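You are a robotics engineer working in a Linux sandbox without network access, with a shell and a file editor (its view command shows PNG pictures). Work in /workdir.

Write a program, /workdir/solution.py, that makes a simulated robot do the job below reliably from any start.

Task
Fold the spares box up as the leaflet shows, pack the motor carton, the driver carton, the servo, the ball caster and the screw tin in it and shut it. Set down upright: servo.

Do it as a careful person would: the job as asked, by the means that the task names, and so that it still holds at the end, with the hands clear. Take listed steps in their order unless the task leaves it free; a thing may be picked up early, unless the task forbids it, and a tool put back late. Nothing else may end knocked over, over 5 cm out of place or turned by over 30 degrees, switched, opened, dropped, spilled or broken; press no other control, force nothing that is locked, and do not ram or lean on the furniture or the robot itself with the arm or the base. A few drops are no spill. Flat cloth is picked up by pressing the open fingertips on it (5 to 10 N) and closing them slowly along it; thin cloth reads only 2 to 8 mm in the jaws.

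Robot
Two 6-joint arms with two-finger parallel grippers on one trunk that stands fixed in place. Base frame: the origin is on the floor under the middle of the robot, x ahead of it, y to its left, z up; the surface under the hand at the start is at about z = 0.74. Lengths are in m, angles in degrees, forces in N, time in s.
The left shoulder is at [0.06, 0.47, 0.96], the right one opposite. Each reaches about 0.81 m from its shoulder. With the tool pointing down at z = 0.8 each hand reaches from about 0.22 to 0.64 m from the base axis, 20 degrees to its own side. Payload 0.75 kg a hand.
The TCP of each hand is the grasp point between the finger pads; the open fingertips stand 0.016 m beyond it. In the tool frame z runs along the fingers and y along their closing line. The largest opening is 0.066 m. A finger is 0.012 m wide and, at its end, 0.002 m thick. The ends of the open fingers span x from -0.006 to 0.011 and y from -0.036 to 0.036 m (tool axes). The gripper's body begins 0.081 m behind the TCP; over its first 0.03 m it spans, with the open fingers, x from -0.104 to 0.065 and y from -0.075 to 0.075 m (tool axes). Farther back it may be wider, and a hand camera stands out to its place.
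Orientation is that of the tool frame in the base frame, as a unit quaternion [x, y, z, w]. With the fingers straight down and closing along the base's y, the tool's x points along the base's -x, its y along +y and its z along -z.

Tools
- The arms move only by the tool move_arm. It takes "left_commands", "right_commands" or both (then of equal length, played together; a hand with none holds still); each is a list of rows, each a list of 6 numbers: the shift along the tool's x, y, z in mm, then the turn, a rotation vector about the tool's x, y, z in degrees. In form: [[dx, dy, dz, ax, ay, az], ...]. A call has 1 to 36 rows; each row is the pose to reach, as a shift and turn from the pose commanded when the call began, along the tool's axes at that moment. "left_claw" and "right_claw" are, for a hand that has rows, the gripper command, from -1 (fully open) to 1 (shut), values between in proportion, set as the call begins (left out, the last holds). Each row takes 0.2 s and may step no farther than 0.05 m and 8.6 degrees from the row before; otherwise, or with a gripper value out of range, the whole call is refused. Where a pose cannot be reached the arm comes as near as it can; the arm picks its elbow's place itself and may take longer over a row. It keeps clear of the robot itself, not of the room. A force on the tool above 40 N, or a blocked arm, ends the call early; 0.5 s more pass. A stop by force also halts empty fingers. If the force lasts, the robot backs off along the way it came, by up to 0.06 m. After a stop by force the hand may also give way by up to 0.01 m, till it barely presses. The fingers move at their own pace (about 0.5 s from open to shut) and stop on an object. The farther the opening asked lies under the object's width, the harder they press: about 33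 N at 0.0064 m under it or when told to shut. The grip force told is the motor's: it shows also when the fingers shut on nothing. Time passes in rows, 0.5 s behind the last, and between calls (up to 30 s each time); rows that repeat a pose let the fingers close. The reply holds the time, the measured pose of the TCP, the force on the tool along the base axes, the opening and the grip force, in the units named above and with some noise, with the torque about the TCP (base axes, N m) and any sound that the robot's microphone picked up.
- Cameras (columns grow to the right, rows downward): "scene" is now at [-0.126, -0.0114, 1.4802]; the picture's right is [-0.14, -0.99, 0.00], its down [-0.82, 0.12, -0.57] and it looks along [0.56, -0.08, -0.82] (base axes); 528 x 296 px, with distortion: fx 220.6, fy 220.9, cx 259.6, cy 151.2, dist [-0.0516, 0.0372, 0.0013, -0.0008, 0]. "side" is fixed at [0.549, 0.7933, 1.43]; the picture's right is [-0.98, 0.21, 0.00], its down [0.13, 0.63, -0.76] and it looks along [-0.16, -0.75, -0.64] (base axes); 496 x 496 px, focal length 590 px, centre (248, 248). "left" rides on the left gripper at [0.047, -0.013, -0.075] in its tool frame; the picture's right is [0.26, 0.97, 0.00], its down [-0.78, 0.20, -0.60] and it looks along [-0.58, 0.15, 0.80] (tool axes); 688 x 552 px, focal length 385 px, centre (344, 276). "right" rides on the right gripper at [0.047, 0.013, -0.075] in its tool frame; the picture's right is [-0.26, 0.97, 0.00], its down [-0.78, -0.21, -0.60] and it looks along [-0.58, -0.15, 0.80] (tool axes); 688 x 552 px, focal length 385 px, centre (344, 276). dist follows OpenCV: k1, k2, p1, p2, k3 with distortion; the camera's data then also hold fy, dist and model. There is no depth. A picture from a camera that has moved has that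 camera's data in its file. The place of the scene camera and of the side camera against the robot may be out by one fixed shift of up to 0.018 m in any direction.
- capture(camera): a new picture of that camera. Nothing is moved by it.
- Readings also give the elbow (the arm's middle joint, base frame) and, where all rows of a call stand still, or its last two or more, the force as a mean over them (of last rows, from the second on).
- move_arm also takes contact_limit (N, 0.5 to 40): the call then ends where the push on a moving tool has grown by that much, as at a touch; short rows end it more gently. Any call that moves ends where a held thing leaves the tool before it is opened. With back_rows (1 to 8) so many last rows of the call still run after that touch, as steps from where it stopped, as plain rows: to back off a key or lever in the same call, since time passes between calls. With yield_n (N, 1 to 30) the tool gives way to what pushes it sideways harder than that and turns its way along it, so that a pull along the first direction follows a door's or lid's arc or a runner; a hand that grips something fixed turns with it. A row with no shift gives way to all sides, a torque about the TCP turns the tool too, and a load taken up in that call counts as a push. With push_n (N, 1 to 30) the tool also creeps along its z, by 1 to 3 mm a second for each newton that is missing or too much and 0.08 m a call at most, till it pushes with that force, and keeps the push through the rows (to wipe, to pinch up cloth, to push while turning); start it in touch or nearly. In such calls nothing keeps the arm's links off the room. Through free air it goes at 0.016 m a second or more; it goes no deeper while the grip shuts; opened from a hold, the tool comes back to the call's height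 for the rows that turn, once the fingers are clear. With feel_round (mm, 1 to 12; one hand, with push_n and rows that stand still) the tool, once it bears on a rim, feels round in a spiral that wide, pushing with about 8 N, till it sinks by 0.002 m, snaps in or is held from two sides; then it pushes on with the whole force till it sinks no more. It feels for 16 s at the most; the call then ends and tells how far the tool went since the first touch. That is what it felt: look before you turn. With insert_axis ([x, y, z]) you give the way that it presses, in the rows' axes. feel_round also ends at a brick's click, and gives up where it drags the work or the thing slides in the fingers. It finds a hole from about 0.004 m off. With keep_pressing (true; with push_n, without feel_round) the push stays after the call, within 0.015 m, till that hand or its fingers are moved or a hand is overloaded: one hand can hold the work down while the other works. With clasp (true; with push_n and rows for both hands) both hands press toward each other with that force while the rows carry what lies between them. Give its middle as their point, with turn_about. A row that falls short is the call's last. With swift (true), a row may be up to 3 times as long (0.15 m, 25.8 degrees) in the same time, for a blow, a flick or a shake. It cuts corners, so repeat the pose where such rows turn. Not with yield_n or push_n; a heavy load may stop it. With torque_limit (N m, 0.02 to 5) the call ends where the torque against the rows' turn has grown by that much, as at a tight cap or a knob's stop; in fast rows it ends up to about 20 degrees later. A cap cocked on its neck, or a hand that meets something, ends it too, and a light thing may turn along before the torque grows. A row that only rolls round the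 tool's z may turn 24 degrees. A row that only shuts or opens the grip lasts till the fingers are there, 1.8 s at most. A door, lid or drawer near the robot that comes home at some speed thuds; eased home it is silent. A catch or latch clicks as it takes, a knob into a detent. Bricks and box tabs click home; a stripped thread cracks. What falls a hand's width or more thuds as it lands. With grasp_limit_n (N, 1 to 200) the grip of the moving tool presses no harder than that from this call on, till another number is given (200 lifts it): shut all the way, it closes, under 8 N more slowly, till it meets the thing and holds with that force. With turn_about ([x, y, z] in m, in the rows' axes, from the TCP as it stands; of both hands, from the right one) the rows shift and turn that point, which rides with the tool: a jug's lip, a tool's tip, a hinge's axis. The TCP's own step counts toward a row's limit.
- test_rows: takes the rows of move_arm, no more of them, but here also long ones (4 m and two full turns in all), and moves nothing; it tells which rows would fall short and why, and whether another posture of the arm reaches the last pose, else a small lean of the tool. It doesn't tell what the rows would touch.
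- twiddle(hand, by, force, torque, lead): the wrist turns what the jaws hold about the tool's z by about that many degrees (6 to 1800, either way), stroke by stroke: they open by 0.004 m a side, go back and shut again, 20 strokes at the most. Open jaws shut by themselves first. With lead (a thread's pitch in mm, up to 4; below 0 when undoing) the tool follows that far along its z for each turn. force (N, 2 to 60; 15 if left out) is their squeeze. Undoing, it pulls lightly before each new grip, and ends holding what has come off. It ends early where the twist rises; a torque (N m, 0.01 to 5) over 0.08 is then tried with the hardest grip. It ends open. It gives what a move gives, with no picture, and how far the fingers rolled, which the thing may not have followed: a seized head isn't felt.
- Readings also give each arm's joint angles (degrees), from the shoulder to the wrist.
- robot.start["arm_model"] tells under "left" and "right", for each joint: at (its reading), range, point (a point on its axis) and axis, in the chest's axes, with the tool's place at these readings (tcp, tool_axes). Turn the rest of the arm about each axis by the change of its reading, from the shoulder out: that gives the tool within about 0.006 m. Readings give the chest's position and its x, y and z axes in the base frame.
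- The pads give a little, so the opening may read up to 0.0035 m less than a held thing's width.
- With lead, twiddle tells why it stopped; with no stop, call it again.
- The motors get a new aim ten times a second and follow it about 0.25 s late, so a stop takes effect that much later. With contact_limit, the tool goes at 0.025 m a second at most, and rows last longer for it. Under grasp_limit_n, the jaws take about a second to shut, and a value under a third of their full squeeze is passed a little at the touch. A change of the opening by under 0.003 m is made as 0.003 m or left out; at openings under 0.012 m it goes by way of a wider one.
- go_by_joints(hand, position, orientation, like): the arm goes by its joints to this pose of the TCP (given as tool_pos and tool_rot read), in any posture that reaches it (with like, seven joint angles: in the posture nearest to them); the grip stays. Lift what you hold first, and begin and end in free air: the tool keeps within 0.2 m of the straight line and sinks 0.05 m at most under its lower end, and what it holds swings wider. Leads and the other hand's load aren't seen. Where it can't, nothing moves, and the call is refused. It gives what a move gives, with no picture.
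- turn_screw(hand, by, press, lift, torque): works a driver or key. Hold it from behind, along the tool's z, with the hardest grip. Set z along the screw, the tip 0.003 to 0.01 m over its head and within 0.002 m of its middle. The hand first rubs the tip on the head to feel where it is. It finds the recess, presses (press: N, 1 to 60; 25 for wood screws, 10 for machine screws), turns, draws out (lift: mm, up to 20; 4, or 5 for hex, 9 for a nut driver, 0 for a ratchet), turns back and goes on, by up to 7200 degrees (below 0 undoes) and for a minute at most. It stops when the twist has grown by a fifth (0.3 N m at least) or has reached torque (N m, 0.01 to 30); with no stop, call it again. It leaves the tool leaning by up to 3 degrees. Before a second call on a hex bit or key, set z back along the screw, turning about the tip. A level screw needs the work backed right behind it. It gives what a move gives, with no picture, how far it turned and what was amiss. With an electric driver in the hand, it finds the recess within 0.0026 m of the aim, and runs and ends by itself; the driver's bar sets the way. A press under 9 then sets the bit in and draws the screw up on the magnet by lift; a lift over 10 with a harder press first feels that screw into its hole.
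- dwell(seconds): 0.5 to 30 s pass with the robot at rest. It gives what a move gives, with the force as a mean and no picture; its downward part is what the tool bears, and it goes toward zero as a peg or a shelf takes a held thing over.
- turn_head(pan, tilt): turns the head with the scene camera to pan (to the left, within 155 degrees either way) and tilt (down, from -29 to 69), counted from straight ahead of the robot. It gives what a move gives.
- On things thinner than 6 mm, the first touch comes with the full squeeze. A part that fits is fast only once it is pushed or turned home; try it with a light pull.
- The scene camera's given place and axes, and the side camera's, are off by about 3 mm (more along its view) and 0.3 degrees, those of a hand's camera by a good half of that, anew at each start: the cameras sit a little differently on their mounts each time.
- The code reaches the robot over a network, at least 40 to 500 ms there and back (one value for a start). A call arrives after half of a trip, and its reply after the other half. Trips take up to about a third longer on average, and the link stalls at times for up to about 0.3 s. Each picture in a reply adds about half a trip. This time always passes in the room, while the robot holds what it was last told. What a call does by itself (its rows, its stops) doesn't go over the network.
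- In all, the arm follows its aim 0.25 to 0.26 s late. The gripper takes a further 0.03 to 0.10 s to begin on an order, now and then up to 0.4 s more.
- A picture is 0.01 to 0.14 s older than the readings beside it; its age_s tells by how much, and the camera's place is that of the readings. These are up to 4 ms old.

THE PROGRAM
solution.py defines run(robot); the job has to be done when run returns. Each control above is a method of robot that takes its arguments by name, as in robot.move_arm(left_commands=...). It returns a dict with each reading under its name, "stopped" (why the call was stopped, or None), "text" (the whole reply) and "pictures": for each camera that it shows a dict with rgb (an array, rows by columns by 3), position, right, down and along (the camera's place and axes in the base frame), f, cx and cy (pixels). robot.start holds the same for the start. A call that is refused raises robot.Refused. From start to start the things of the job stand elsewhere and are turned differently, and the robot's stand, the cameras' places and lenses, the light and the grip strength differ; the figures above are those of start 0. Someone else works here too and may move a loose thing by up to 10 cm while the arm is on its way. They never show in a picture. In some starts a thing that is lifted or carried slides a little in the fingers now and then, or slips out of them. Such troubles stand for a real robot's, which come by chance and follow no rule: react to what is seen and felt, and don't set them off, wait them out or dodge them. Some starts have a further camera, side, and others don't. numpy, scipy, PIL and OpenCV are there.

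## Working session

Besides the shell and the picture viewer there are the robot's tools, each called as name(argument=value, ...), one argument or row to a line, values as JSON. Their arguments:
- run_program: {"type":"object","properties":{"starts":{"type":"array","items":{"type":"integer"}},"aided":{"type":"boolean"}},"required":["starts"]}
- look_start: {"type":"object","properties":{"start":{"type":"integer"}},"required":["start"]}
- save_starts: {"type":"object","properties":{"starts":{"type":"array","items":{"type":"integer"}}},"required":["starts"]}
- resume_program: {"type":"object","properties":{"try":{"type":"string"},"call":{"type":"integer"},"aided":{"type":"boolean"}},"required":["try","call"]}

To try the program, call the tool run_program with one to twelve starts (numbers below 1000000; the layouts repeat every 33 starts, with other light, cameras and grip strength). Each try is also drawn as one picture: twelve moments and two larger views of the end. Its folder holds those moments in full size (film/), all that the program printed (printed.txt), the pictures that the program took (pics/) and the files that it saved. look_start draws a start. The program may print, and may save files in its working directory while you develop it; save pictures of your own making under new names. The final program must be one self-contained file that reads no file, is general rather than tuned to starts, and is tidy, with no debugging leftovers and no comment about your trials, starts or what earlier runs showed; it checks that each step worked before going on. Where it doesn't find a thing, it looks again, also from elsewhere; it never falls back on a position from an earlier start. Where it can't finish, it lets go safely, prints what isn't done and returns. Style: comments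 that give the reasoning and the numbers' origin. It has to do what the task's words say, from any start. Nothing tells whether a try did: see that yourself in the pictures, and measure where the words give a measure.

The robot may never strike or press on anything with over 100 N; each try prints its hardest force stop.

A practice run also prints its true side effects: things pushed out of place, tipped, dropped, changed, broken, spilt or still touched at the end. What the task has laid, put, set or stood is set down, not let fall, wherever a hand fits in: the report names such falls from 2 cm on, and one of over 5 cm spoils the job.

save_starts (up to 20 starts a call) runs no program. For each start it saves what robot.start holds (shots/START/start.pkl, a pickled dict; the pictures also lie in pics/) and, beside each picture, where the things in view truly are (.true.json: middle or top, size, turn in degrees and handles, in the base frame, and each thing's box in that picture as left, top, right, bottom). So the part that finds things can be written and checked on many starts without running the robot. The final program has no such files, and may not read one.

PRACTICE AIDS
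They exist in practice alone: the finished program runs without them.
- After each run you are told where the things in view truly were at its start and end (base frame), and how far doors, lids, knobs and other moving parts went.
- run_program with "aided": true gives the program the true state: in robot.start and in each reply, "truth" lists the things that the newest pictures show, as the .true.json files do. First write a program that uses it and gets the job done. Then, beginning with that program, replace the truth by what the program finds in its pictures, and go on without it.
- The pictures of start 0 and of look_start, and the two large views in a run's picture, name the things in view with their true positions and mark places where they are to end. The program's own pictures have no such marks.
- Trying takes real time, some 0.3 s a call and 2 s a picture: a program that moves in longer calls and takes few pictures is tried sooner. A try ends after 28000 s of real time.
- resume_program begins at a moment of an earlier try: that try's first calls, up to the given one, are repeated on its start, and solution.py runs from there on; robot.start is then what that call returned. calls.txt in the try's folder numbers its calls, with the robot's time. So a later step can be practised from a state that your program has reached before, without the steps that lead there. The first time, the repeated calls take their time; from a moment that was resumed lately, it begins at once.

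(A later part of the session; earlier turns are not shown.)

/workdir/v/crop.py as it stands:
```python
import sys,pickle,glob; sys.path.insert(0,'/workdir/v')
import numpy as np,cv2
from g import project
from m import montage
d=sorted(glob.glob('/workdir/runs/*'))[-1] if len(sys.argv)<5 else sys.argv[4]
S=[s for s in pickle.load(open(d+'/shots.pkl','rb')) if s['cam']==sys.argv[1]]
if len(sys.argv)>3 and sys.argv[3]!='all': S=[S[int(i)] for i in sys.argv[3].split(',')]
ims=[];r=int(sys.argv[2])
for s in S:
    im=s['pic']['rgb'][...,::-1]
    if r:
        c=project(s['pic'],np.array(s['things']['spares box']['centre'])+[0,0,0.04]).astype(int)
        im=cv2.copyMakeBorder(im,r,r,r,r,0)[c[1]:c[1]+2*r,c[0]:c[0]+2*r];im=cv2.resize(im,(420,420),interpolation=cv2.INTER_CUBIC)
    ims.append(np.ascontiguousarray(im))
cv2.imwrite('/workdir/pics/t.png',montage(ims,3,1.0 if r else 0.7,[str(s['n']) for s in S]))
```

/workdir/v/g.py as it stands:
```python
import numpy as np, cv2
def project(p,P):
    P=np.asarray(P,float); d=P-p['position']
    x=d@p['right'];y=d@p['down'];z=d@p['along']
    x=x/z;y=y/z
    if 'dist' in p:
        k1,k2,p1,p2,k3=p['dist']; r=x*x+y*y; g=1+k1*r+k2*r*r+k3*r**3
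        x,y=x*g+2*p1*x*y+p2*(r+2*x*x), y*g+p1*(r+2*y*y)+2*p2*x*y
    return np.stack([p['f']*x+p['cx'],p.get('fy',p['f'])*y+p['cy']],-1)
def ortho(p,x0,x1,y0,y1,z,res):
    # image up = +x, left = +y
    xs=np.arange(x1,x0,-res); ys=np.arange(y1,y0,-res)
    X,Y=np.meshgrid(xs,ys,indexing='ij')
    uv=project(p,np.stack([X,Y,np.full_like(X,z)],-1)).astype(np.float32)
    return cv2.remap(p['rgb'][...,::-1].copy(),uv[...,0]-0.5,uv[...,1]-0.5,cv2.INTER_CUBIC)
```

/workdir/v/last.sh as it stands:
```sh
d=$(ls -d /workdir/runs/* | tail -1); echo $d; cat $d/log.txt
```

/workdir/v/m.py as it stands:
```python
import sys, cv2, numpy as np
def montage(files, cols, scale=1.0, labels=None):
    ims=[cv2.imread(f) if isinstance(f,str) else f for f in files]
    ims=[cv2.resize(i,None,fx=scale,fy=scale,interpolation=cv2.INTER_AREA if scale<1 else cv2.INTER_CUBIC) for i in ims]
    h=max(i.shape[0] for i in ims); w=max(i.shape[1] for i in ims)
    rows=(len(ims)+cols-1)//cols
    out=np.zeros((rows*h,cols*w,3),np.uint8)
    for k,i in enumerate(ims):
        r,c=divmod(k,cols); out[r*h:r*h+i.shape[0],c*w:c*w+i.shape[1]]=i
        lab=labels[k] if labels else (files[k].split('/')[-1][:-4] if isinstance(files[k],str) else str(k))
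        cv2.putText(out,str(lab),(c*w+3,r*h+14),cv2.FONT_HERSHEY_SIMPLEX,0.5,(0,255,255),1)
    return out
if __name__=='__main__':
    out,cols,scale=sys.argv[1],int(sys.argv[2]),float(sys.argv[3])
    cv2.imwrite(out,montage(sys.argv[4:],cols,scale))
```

resume_program(
  try="042_start15",
  call=428,
  aided=true,
)

```text
start 15: the program ran to its end; ended at 1155 s after 58 calls; force stops 0; side effects: sp servo was dropped, not set down; servo was let fall 10 cm into its place; picture: runs/046_start15/film.png
truly, at the start (base frame, m): spares box middle [0.398, 0.004, 0.741], turned 11.0 degrees; motor carton middle [0.591, -0.226, 0.755], turned -20.0 degrees; spares box inside top [0.398, 0.006, 0.743], turned 11.0 degrees; driver carton middle [0.447, -0.222, 0.749], turned -128.0 degrees; servo middle [0.388, -0.228, 0.755], turned -94.0 degrees; ball caster middle [0.555, -0.151, 0.751], turned -4.0 degrees; screw tin middle [0.309, -0.207, 0.75], turned -152.0 degrees; spares box back wall middle [0.38, 0.102, 0.741], turned to -0.0 degrees (shut 90.0, open 0.0); spares box left side middle [0.286, -0.017, 0.741], turned to 0.0 degrees (shut 90.0, open 0.0); spares box left back ear middle [0.268, 0.08, 0.741], turned to 0.0 degrees (shut 90.0, open 0.0); spares box front wall middle [0.417, -0.093, 0.741], turned to -0.0 degrees (shut 90.0, open 0.0); spares box right side middle [0.511, 0.026, 0.741], turned to 0.0 degrees (shut 90.0, open 0.0); spares box left front ear middle [0.305, -0.117, 0.741], turned to -0.0 degrees (shut 90.0, open 0.0); spares box lid middle [0.363, 0.194, 0.741], turned to 0.0 degrees (shut 90.0, open 0.0); spares box right back ear middle [0.492, 0.123, 0.741], turned to 0.0 degrees (shut 90.0, open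 0.0); spares box wall top middle [0.422, -0.119, 0.741], turned to -0.0 degrees (shut 90.0, open 0.0)
truly, at the end (base frame, m): spares box middle [0.379, 0.045, 0.741], turned -7.0 degrees; spares box inside top [0.379, 0.046, 0.743], turned -7.0 degrees; driver carton middle [0.331, 0.028, 0.752], turned -97.0 degrees; servo middle [0.3, -0.117, 0.755], turned 174.0 degrees; ball caster middle [0.387, 0.084, 0.754], turned 83.0 degrees; screw tin middle [0.337, 0.085, 0.753], turned -115.0 degrees; red plug middle [0.281, -0.33, 0.746], turned -90.0 degrees; orange plug middle [0.281, -0.375, 0.746], turned -90.0 degrees; red lead middle [0.405, -0.332, 0.743]; orange lead middle [0.405, -0.377, 0.743]; yellow plug middle [0.281, -0.42, 0.746], turned -90.0 degrees; yellow lead middle [0.405, -0.422, 0.743]; green plug middle [0.281, -0.465, 0.746], turned -90.0 degrees; green lead middle [0.405, -0.467, 0.743]; spares box left back ear middle [0.323, 0.126, 0.764], turned to 89.5 degrees (shut 90.0, open 0.0); spares box back wall middle [0.389, 0.121, 0.764], turned to 89.2 degrees (shut 90.0, open 0.0)
truly, parts that move: spares box back wall turns from 90 (shut) to 0 (open) degrees: -0 at the start, -0 to 90.6 on the way, 89.2 at the end; spares box left side turns from 90 (shut) to 0 (open) degrees: 0 at the start, 0 to 89.4 on the way, 89.4 at the end; spares box left back ear turns from 90 (shut) to 0 (open) degrees: 0 at the start, 0 to 90.4 on the way, 89.5 at the end; spares box front wall turns from 90 (shut) to 0 (open) degrees: -0 at the start, -0 to 90.6 on the way, 89.4 at the end; spares box right side turns from 90 (shut) to 0 (open) degrees: 0 at the start, 0 to 89.4 on the way, 89.4 at the end; spares box left front ear turns from 90 (shut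) to 0 (open) degrees: -0 at the start, -0 to -0 on the way, -0 at the end; spares box lid turns from 90 (shut) to 0 (open) degrees: 0 at the start, -1.8 to 92.7 on the way, 92.7 at the end; spares box right back ear turns from 90 (shut) to 0 (open) degrees: 0 at the start, 0 to 90.4 on the way, 89.5 at the end
```

```bash
cd /workdir && sh v/last.sh; python3 v/crop.py side 100
```

```text
/workdir/runs/046_start15
   # 0 taken
1 start (0.358 0.000 0) flap=62 nW=87 fW=85 back=36
12 up (0.381 0.050 -6) tip[1, 63, 126] F[-3, 3, -2] w0 lid=10 back=90 rim=80 inner=101 front=90 fS=89 nS=89 fBE=84 nBE=84
19 stop (0.382 0.053 -6) tip[2, -81, 25] F[2, 0, -1] w60 lid=13 inner=100 fBE=90
20 open (0.382 0.052 -6) tip[1, 79, 105] F[1, 1, 0] w60 
21 lid 56 (0.382 0.052 -6) tip[4, 59, 55] F[1, 2, -1] w60 lid=57 nBE=90
22   press [-1. -1. -1.] [ 2.  3. -3.] (0.382 0.052 -6) tip[2, 58, 51] F[2, 3, -6] w60 lid=65 fW=86
23   press [-1. -1. -1.] [ 1.  2. -2.] (0.382 0.052 -6) tip[1, 56, 51] F[2, 4, -6] w60 lid=69
24   press [-1. -2. -1.] [ 1.  2. -0.] (0.382 0.052 -6) tip[0, 55, 51] F[-1, 6, -6] w60 lid=70
25   press [-1. -3. -1.] [ 1.  2. -0.] (0.382 0.052 -6) tip[1, 54, 51] F[1, 7, 1] w60 
27 ready (0.379 0.046 -7) tip[0, -99, 51] F[1, 0, 0] w0 lid=69
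29   press [-0.  1.  1.] [ 1.  0. -1.] (0.379 0.046 -7) tip[1, -92, 49] F[-11, -16, 1] w0 flap=73
30   press [-1.  1.  2.] [-1.  0. -2.] (0.379 0.046 -7) tip[-1, -86, 48] F[11, 14, -5] w0 flap=82
31   press [-1.  1.  4.] [-1. -2. -3.] (0.379 0.046 -7) tip[-1, -82, 47] F[11, 12, 0] w0 flap=87
32   press [-1.  1.  5.] [ 2. -5. -3.] (0.381 0.048 -6) tip[2, -79, 47] F[12, 8, 0] w0 
33   press [-1.  3.  5.] [ 4. -7. -3.] (0.383 0.052 -6) tip[5, -75, 47] F[12, 3, 0] w0 flap=85
34   press [-2.  2.  5.] [-1.  4.  2.] (0.381 0.049 -8) tip[-1, -62, 52] F[-4, -10, -3] w0 flap=108 lid=67
35   press [-2.  1.  5.] [-1.  4.  3.] (0.381 0.049 -8) tip[-1, -62, 53] F[4, 2, -3] w0 
35 pushed (0.381 0.049 -8) tip[2, 52, 54] F[-2, 7, 1] w60 
37   press [-1. -4. -4.] [ 2. -1.  4.] (0.381 0.049 -8) tip[2, 51, 54] F[-8, 15, 11] w59 flap=107 lid=68
38   press [ 1. -7. -9.] [ 2. -0.  7.] (0.382 0.048 -8) tip[2, 51, 55] F[-8, 18, 15] w59 
39   press [  2.  -9. -14.] [ 3. -2.  8.] (0.383 0.046 -7) tip[3, 49, 55] F[-11, 21, 20] w59 flap=105 lid=71
40   press [  2.  -8. -16.] [ 3. -2.  9.] (0.383 0.046 -7) tip[4, 49, 54] F[-12, 22, 24] w59 flap=103 lid=72
41   press [  2.  -8. -16.] [ 4. -2.  8.] (0.383 0.046 -7) tip[4, 49, 54] F[-8, 19, 24] w59 
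42 out (0.380 0.045 -7) tip[-1, -48, 75] F[-7, -9, -2] w0 flap=88 lid=92 back=89
43   press [-0. -0. -1.] [-2. -5. -8.] (0.379 0.045 -7) tip[-1, -52, 54] F[2, 3, 5] w0 
44   press [-0. -1.  0.] [-1. -1. -3.] (0.379 0.045 -7) tip[-1, -48, 51] F[-10, -12, 3] w0 fW=88
45   press [-1. -1.  1.] [-0. -0. -1.] (0.379 0.045 -7) tip[0, -47, 47] F[1, 1, 4] w0 
46   press [-1. -1.  2.] [ 0. -1. -1.] (0.379 0.045 -7) tip[0, -48, 45] F[2, 3, 6] w0 
47   press [-1. -2.  2.] [-0. -0. -1.] (0.379 0.045 -7) tip[0, -47, 45] F[1, 3, -6] w0 
48 left off (0.379 0.045 -7) tip[0, -47, 46] F[5, 5, -6] w0 
51 shut (0.379 0.045 -7) 
      near: r:fing-lid=0 r:body-flap=10 r:fing-flap=0 l:table=7 l:fing-back=0 l:body-lid=6 l:fing-lid=0 l:body-flap=0 l:fing-flap=0
57 end (0.379 0.045 -7) 
```

```bash
cd /workdir && ls && ls src v && wc -l src/* v/*.py
```

```text
pics
runs
shots
solution.py
src
start0
v
src:
a_head.py
b_arm.py
c_box.py
f_fold.py

v:
__pycache__
a.png
avg.npy
avg.py
b.png
cal.pkl
cal.py
cal2.py
cal3.py
cal4.py
cal5.py
cal6.py
chk.py
crop.py
dev.py
dry.py
err15.pkl
exp.py
fing.py
flat.py
g.py
kin.py
last.sh
lay.py
m.py
show_avg.py
stiff.py
x2.py
   77 src/a_head.py
  290 src/b_arm.py
   55 src/c_box.py
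  360 src/f_fold.py
   19 v/avg.py
   22 v/cal.py
   20 v/cal2.py
   44 v/cal3.py
   14 v/cal4.py
   34 v/cal5.py
   16 v/cal6.py
   50 v/chk.py
   15 v/crop.py
    4 v/dev.py
   41 v/dry.py
   80 v/exp.py
   19 v/fing.py
   74 v/flat.py
   15 v/g.py
   28 v/kin.py
   21 v/lay.py
   15 v/m.py
   11 v/show_avg.py
   14 v/stiff.py
   70 v/x2.py
 1408 total
```

```bash
cd /workdir && cat src/a_head.py src/b_arm.py
```

```text
import numpy as np
import cv2
from scipy.spatial.transform import Rotation as Rot

HANDS = ("left", "right")
TABLE = 0.74            # height of the table top, as the task gives it
UP = np.array([0.0, 0.0, 1.0])
DEG = np.pi / 180


class GiveUp(Exception):
    """A step could not be done, even after trying again."""


# ---------------------------------------------------------------- geometry

def unit(v):
    v = np.asarray(v, float)
    return v / np.linalg.norm(v, axis=-1, keepdims=True)


def turn(axis, angle):
    """Rotation matrix about a unit axis (Rodrigues), angle in radians."""
    x, y, z = axis
    k = np.array([[0, -z, y], [z, 0, -x], [-y, x, 0]])
    return np.eye(3) + np.sin(angle) * k + (1 - np.cos(angle)) * (k @ k)


def rotvec(R):
    return cv2.Rodrigues(np.ascontiguousarray(R[:3, :3]))[0][:, 0]


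def pose(R=None, p=(0, 0, 0)):
    T = np.eye(4)
    if R is not None:
        T[:3, :3] = R
    T[:3, 3] = p
    return T


def twist(x):
    """Pose from a shift and a rotation vector."""
    return pose(cv2.Rodrigues(np.array(x[3:6], float))[0], x[:3])


def inv(T):
    R = T[:3, :3].T
    return pose(R, -R @ T[:3, 3])


def apply(T, P):
    return np.asarray(P, float) @ T[:3, :3].T + T[:3, 3]


def shifted(T, d):
    return pose(T[:3, :3], T[:3, 3] + d)


def blend(A, B, s):
    R = A[:3, :3] @ cv2.Rodrigues(s * rotvec(A[:3, :3].T @ B[:3, :3]))[0]
    return pose(R, (1 - s) * A[:3, 3] + s * B[:3, 3])


def apart(A, B):
    """Distance and angle between two poses."""
    return np.linalg.norm(A[:3, 3] - B[:3, 3]), np.linalg.norm(rotvec(A[:3, :3].T @ B[:3, :3]))


def wrap(a):
    return (a + np.pi) % (2 * np.pi) - np.pi


def tool_axes(along, closing):
    """Tool orientation: fingers along `along`, closing line nearest to `closing`."""
    z = unit(along)
    y = unit(closing - z * np.dot(closing, z))
    return np.stack([np.cross(y, z), y, z], 1)


# ---------------------------------------------------------------- the arms

JOINTS = [0, 1, 3, 4, 5, 6]     # the third joint of the readings is a dummy
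TIP = np.array([0.005, 0.0, 0.016])    # end of the shut fingers in the tool frame
OPEN = 0.066
WRIST = 0.2             # from the TCP back to where the three wrist axes meet


class Arm:
    """Kinematics of one arm, the errors of its readings and the friction of its joints."""

    # Spread of the error terms before anything is seen: joint zeros (6), shift (3) and
    # tilt (2) of the base, sag of shoulder and elbow per N m (2), scale of the waist (1),
    # and the seat of the hand camera (6). They follow the task's "millimetres and degrees".
    SPREAD = np.r_[np.array([1.2, 1.5, 1.5, 3, 3, 3]) * DEG, [0.004] * 3, [0.5 * DEG] * 2,
                   [0.06 * DEG] * 2, 0.006, [0.0016] * 3, [0.2 * DEG] * 3]

    STIFF = np.array([120.0, 265, 227, 25, 60, 20])     # N m per radian of each joint

    def __init__(self, start, hand):
        self.hand = hand
        self.side = 1 if hand == "left" else -1
        model, chest = start["arm_model"][hand], np.array(start["chest position"])
        self.q0 = np.radians(model["at"])[JOINTS]
        self.points = np.array(model["point"])[JOINTS] + chest
        self.axes = unit(np.array(model["axis"])[JOINTS])
        self.limits = np.radians(model["range"])[JOINTS]
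        self.home = pose(Rot.from_matrix(np.array(model["tool_axes"]).T).as_matrix(),
                         model["tcp"] + chest)
        self.shoulder = self.points[1]
        self.mount = pose(Rot.from_euler("ZXZ", [-90 - 14.83 * self.side, 36.65, 180],
                                         degrees=True).as_matrix(),
                          (0.0474, -0.0126 * self.side, -0.0753))
        self.errors = np.zeros(len(self.SPREAD))
        self.q = self.q0.copy()
        self.command = self.home.copy()     # pose that the motors were last told
        self.goal = None                    # true pose last aimed at
        self.width = start[hand + "_width"]
        self.force = np.zeros(3)
        # Command less reading while a joint turns up or down; refined from every free move.
        self.lag_up = np.radians([0.18, -0.1, 0.12, 0.25, 0.3, 0.15])
        self.lag_down = np.radians([-0.22, -2.3, -0.8, -0.25, -0.4, -0.25])

    def chain(self, q):
        """Nominal tool pose, and each joint's point and axis."""
        R, t = np.eye(3), np.zeros(3)
        points, axes = np.empty((6, 3)), np.empty((6, 3))
        for j in range(6):
            p = self.points[j]
            points[j], axes[j] = R @ p + t, R @ self.axes[j]
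            r = turn(self.axes[j], q[j] - self.q0[j])
            t = t + R @ (p - r @ p)
            R = R @ r
        return pose(R, t) @ self.home, points, axes

    def weight(self, q):
        """Rough torque of the arm's own weight on shoulder and elbow (N m)."""
        _, points, _ = self.chain(q)
        radial = unit(points[4] - points[1] - UP * (points[4] - points[1])[2])
        r = (points - points[1]) @ radial
        elbow = 9.81 * (0.7 * (r[3] - r[2]) + 0.75 * (r[5] - r[2]))
        return np.array([elbow + 9.81 * 1.9 * r[2], elbow])

    def actual(self, q, errors=None):
        """True tool pose at the joint readings q."""
        e = self.errors if errors is None else errors
        bent = q + e[:6]
        bent[0] += e[13] * (q[0] - 0.9)
        bent[1:3] += e[11:13] * (self.weight(q) - (7.0, 3.0))
        base = twist(np.r_[0, 0, 0, e[9:11], 0])
        base[:3, 3] = e[6:9] + self.shoulder - base[:3, :3] @ self.shoulder
        return base @ self.chain(bent)[0]

    def camera(self, q, errors=None):
        e = self.errors if errors is None else errors
        return self.actual(q, e) @ self.mount @ twist(e[14:20])

    def nominal_joints(self, T, q, rounds=40):
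        """Damped Newton steps to the joints at which the nominal tool is at T."""
        q = q.copy()
        for _ in range(rounds):
            C, points, axes = self.chain(q)
            miss = np.r_[T[:3, 3] - C[:3, 3], 0.2 * rotvec(T[:3, :3] @ C[:3, :3].T)]
            if miss @ miss < 1e-9:
                break
            J = np.vstack([np.cross(axes, C[:3, 3] - points).T, 0.2 * axes.T])
            step = np.linalg.solve(J.T @ J + 2e-5 * np.eye(6), J.T @ miss)
            q = np.clip(q + step * min(1, 0.4 / max(abs(step).max(), 1e-9)), *self.limits.T)
        return q, np.linalg.norm(miss)

    def posture(self, T):
        """Joints for T with the elbow up and the wrist bent down, in closed form."""
        centre = T[:3, 3] - WRIST * T[:3, 2]
        q = np.r_[self.q0[0], 0.3, 1.1, 0, 0, 0]
        for _ in range(12):
            _, points, axes = self.chain(q)
            J = np.cross(axes[:3], points[4] - points[:3]).T
            step = np.linalg.solve(J.T @ J + 1e-4 * np.eye(3), J.T @ (centre - points[4]))
            q[:3] = np.clip(q[:3] + np.clip(step, -0.5, 0.5), *self.limits[:3].T)
        C, _, axes = self.chain(q)
        F = np.stack([axes[3], axes[4], np.cross(axes[3], axes[4])], 1)
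        q[3:] = Rot.from_matrix(F.T @ T[:3, :3] @ C[:3, :3].T @ F).as_euler("XYX")
        q[5] *= np.sign(axes[3] @ axes[5])
        return np.clip(q, *self.limits.T)

    def solve(self, T, q=None):
        """Joint readings at which the tool truly is at T, and the miss left over."""
        q = self.q if q is None else q
        for _ in range(6):
            aim = T @ inv(self.actual(q)) @ self.chain(q)[0]
            last, (q, miss) = q, self.nominal_joints(aim, q)
            if abs(q - last).max() < 0.004:
                break
        return q, miss

    def read(self, reply):
        """The pose reading is finer than the joint readings, so it is used to refine them."""
        h = self.hand
        T = pose(Rot.from_quat(reply[h + "_tool_rot"]).as_matrix(), reply[h + "_tool_pos"])
        q = np.radians(reply[h + "_joint angles"])[JOINTS]
        C, points, axes = self.chain(q)
        w = np.array([1 / 1e-4] * 3 + [1 / 1e-3] * 3)
        J = np.vstack([np.cross(axes, C[:3, 3] - points).T, axes.T]) * w[:, None]
        miss = np.r_[T[:3, 3] - C[:3, 3], rotvec(T[:3, :3] @ C[:3, :3].T)] * w
        self.q = q + np.linalg.solve(J.T @ J + np.eye(6) / 1e-3 ** 2, J.T @ miss)
        self.width = reply[h + "_width"]
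        self.force = np.array(reply.get(h + "_mean force", reply[h + "_contact_force"]), float)

    @property
    def now(self):
        return self.actual(self.q)

    def lags(self, q):
        """Lag when turning up and down; the shoulder's grows with the weight on it."""
        scale = np.ones(6)
        scale[1] = 0.45 + 0.55 * self.weight(q)[0] / 7.0
        return self.lag_up * scale, self.lag_down * scale, scale

    def commands(self, poses, hold, relax, push=None, firm=True):
        """Motor poses that lead the tool through the true poses in spite of friction.

        A joint starts to turn only when its command leads it by the lag, so the lag is
        added in the direction in which each joint has to go. With `relax` the command
        then returns to the middle of that band, where the joints do not creep.
        """
        q = at = self.q
        lead = np.zeros(6)
        moved = np.zeros(6)
        out = []
        for T in poses:
            q, miss = self.solve(T, q)
            if miss > 0.004:
                raise GiveUp(f"the {self.hand} arm cannot reach {T[:3, 3].round(3)}")
            step = q - at
            go = abs(step) > 0.04 * DEG
            moved = np.where(go, np.where(np.sign(step) == lead, moved, 0) + abs(step), moved)
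            lead = np.where(go, np.sign(step), lead)
            at = np.where(go, q, at)
            up, down, _ = self.lags(q)
            bend = np.zeros(6)
            if push is not None:
                C, points, axes = self.chain(q)
                bend = np.cross(axes, apply(C, TIP) - points) @ push / self.STIFF
                if firm:
                    lead[1] = np.sign(bend[1])
            out.append(self.chain(q + bend + (up + down) / 2 + lead * (up - down) / 2)[0])
        self.aim = (q, lead, moved)
        out += [out[-1]] * hold
        if relax:
            out.append(self.chain(q + (up + down) / 2)[0])
        return out

    def learn(self):
        """Refine the lags from where a move through free air has ended."""
        q, lead, moved = self.aim
        miss = np.clip((q - self.q) / self.lags(q)[2], -0.6 * DEG, 0.6 * DEG)
        gain = np.where(moved > 1.0 * DEG, 0.25, 0.0)
        self.lag_up += gain * miss * (lead > 0)
        self.lag_down += gain * miss * (lead < 0)
        self.lag_down = np.minimum(self.lag_down, self.lag_up)


def line(A, poses, step, angle=7 * DEG):
    """Poses from A through `poses`, no more than `step` apart."""
    out = []
    for B in poses:
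        d, a = apart(A, B)
        n = int(max(d / step, a / angle) - 1e-6) + 1
        out += [blend(A, B, (i + 1) / n) for i in range(n)]
        A = B
    return out


class Body:
    """Moves the two arms in terms of true poses."""

    def __init__(self, robot):
        self.robot = robot
        self.arms = {h: Arm(robot.start, h) for h in HANDS}
        self.take(robot.start)

    def take(self, reply):
        self.reply = reply
        for arm in self.arms.values():
            arm.read(reply)
        return reply

    def send(self, commands, claws=None, **extra):
        """Play motor poses; the shorter list waits at its end."""
        commands = {h: list(c) for h, c in commands.items()}
        n = max(len(c) for c in commands.values())
        last = {h: self.arms[h].command for h in commands}
        rows = []
        for i in range(n):
            # A row may step 0.05 m and 8.6 degrees; longer steps are split.
            nxt = {h: c[min(i, len(c) - 1)] for h, c in commands.items()}
            gaps = [apart(last[h], nxt[h]) for h in nxt]
            k = int(max(max(d / 0.048, a / (8.3 * DEG)) for d, a in gaps)) + 1
            rows += [{h: blend(last[h], nxt[h], (j + 1) / k) for h in nxt} for j in range(k)]
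            last = nxt
        for i in range(0, len(rows), 36):
            part, call = rows[i:i + 36], dict(extra)
            for h in commands:
                origin = inv(self.arms[h].command)
                steps = [origin @ row[h] for row in part]
                call[h + "_commands"] = [np.r_[E[:3, 3] * 1000, rotvec(E) / DEG].tolist() for E in steps]
                self.arms[h].command = part[-1][h]
                if claws and h in claws:
                    call[h + "_claw"] = float(np.clip(1 - 2 * claws[h] / OPEN, -1, 1))
            if self.take(self.robot.move_arm(**call))["stopped"]:
                return self.stopped(HANDS)
        return True

    def stopped(self, hands):
        print("stopped:", self.reply["stopped"])
        for h in hands:
            arm = self.arms[h]
            arm.command, arm.goal = arm.chain(arm.q)[0], arm.now
        return False

    def follow(self, paths, step=0.03, claws=None, hold=1, relax=True, free=False, push={}, onward=False, firm=True, **extra):
        """Lead each hand through its true poses. `free` says that nothing is touched."""
        commands = {}
        for h, poses in paths.items():
            arm = self.arms[h]
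            commands[h] = arm.commands(line(arm.goal if onward else arm.now, poses, step), hold, relax and h not in push, push.get(h), firm)
            arm.goal = poses[-1]
        done = self.send(commands, claws, **extra)
        if done and free:
            for h in paths:
                self.arms[h].learn()
        return done

    def press(self, hand, poses, push=(0, 0, 0), most=20, claws=None, **extra):
        """Go from pose to pose against a spring, finding the force it takes from the arm's give."""
        arm, push = self.arms[hand], np.array(push, float)
        for T in poses:
            if not self.follow({hand: [T]}, step=0.008, onward=True, push={hand: push}, hold=0, claws=claws, firm=False, **extra):
                break
            C, points, axes = arm.chain(arm.q)
            J = np.cross(axes, apply(C, TIP) - points)
            push = push + 0.6 * np.linalg.solve(J.T / arm.STIFF @ J, apply(T, TIP) - apply(arm.now, TIP))
            push *= min(1, most / max(np.linalg.norm(push), 1e-6))
            self.note("  press %s %s" % (push.round(), (1000 * (apply(arm.now, TIP) - apply(T, TIP))).round()), hand)
        return push

    def settle(self, hand, T, within=0.001, tries=3):
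        """Repeat the aim until the readings put the fingertips within reach of it."""
        arm = self.arms[hand]
        for _ in range(tries):
            if np.linalg.norm(apply(arm.now, TIP) - apply(T, TIP)) < within:
                return True
            self.follow({hand: [T]})
        return False

    def jump(self, hand, T):
        """Go by the joints through free air; this also fixes what the motors are told."""
        arm = self.arms[hand]
        q, miss = arm.solve(T, arm.posture(T))
        up, down, _ = arm.lags(q)
        C = arm.chain(q + (up + down) / 2)[0]
        self.take(self.robot.go_by_joints(
            hand=hand, position=C[:3, 3].tolist(), orientation=Rot.from_matrix(C[:3, :3]).as_quat().tolist(),
            like=np.insert(np.degrees(q), 2, 0).tolist()))
        arm.command, arm.goal = C, T

    def grip(self, hand, width, rows=3, **extra):
        self.send({hand: [self.arms[hand].command] * rows}, {hand: width}, **extra)
```

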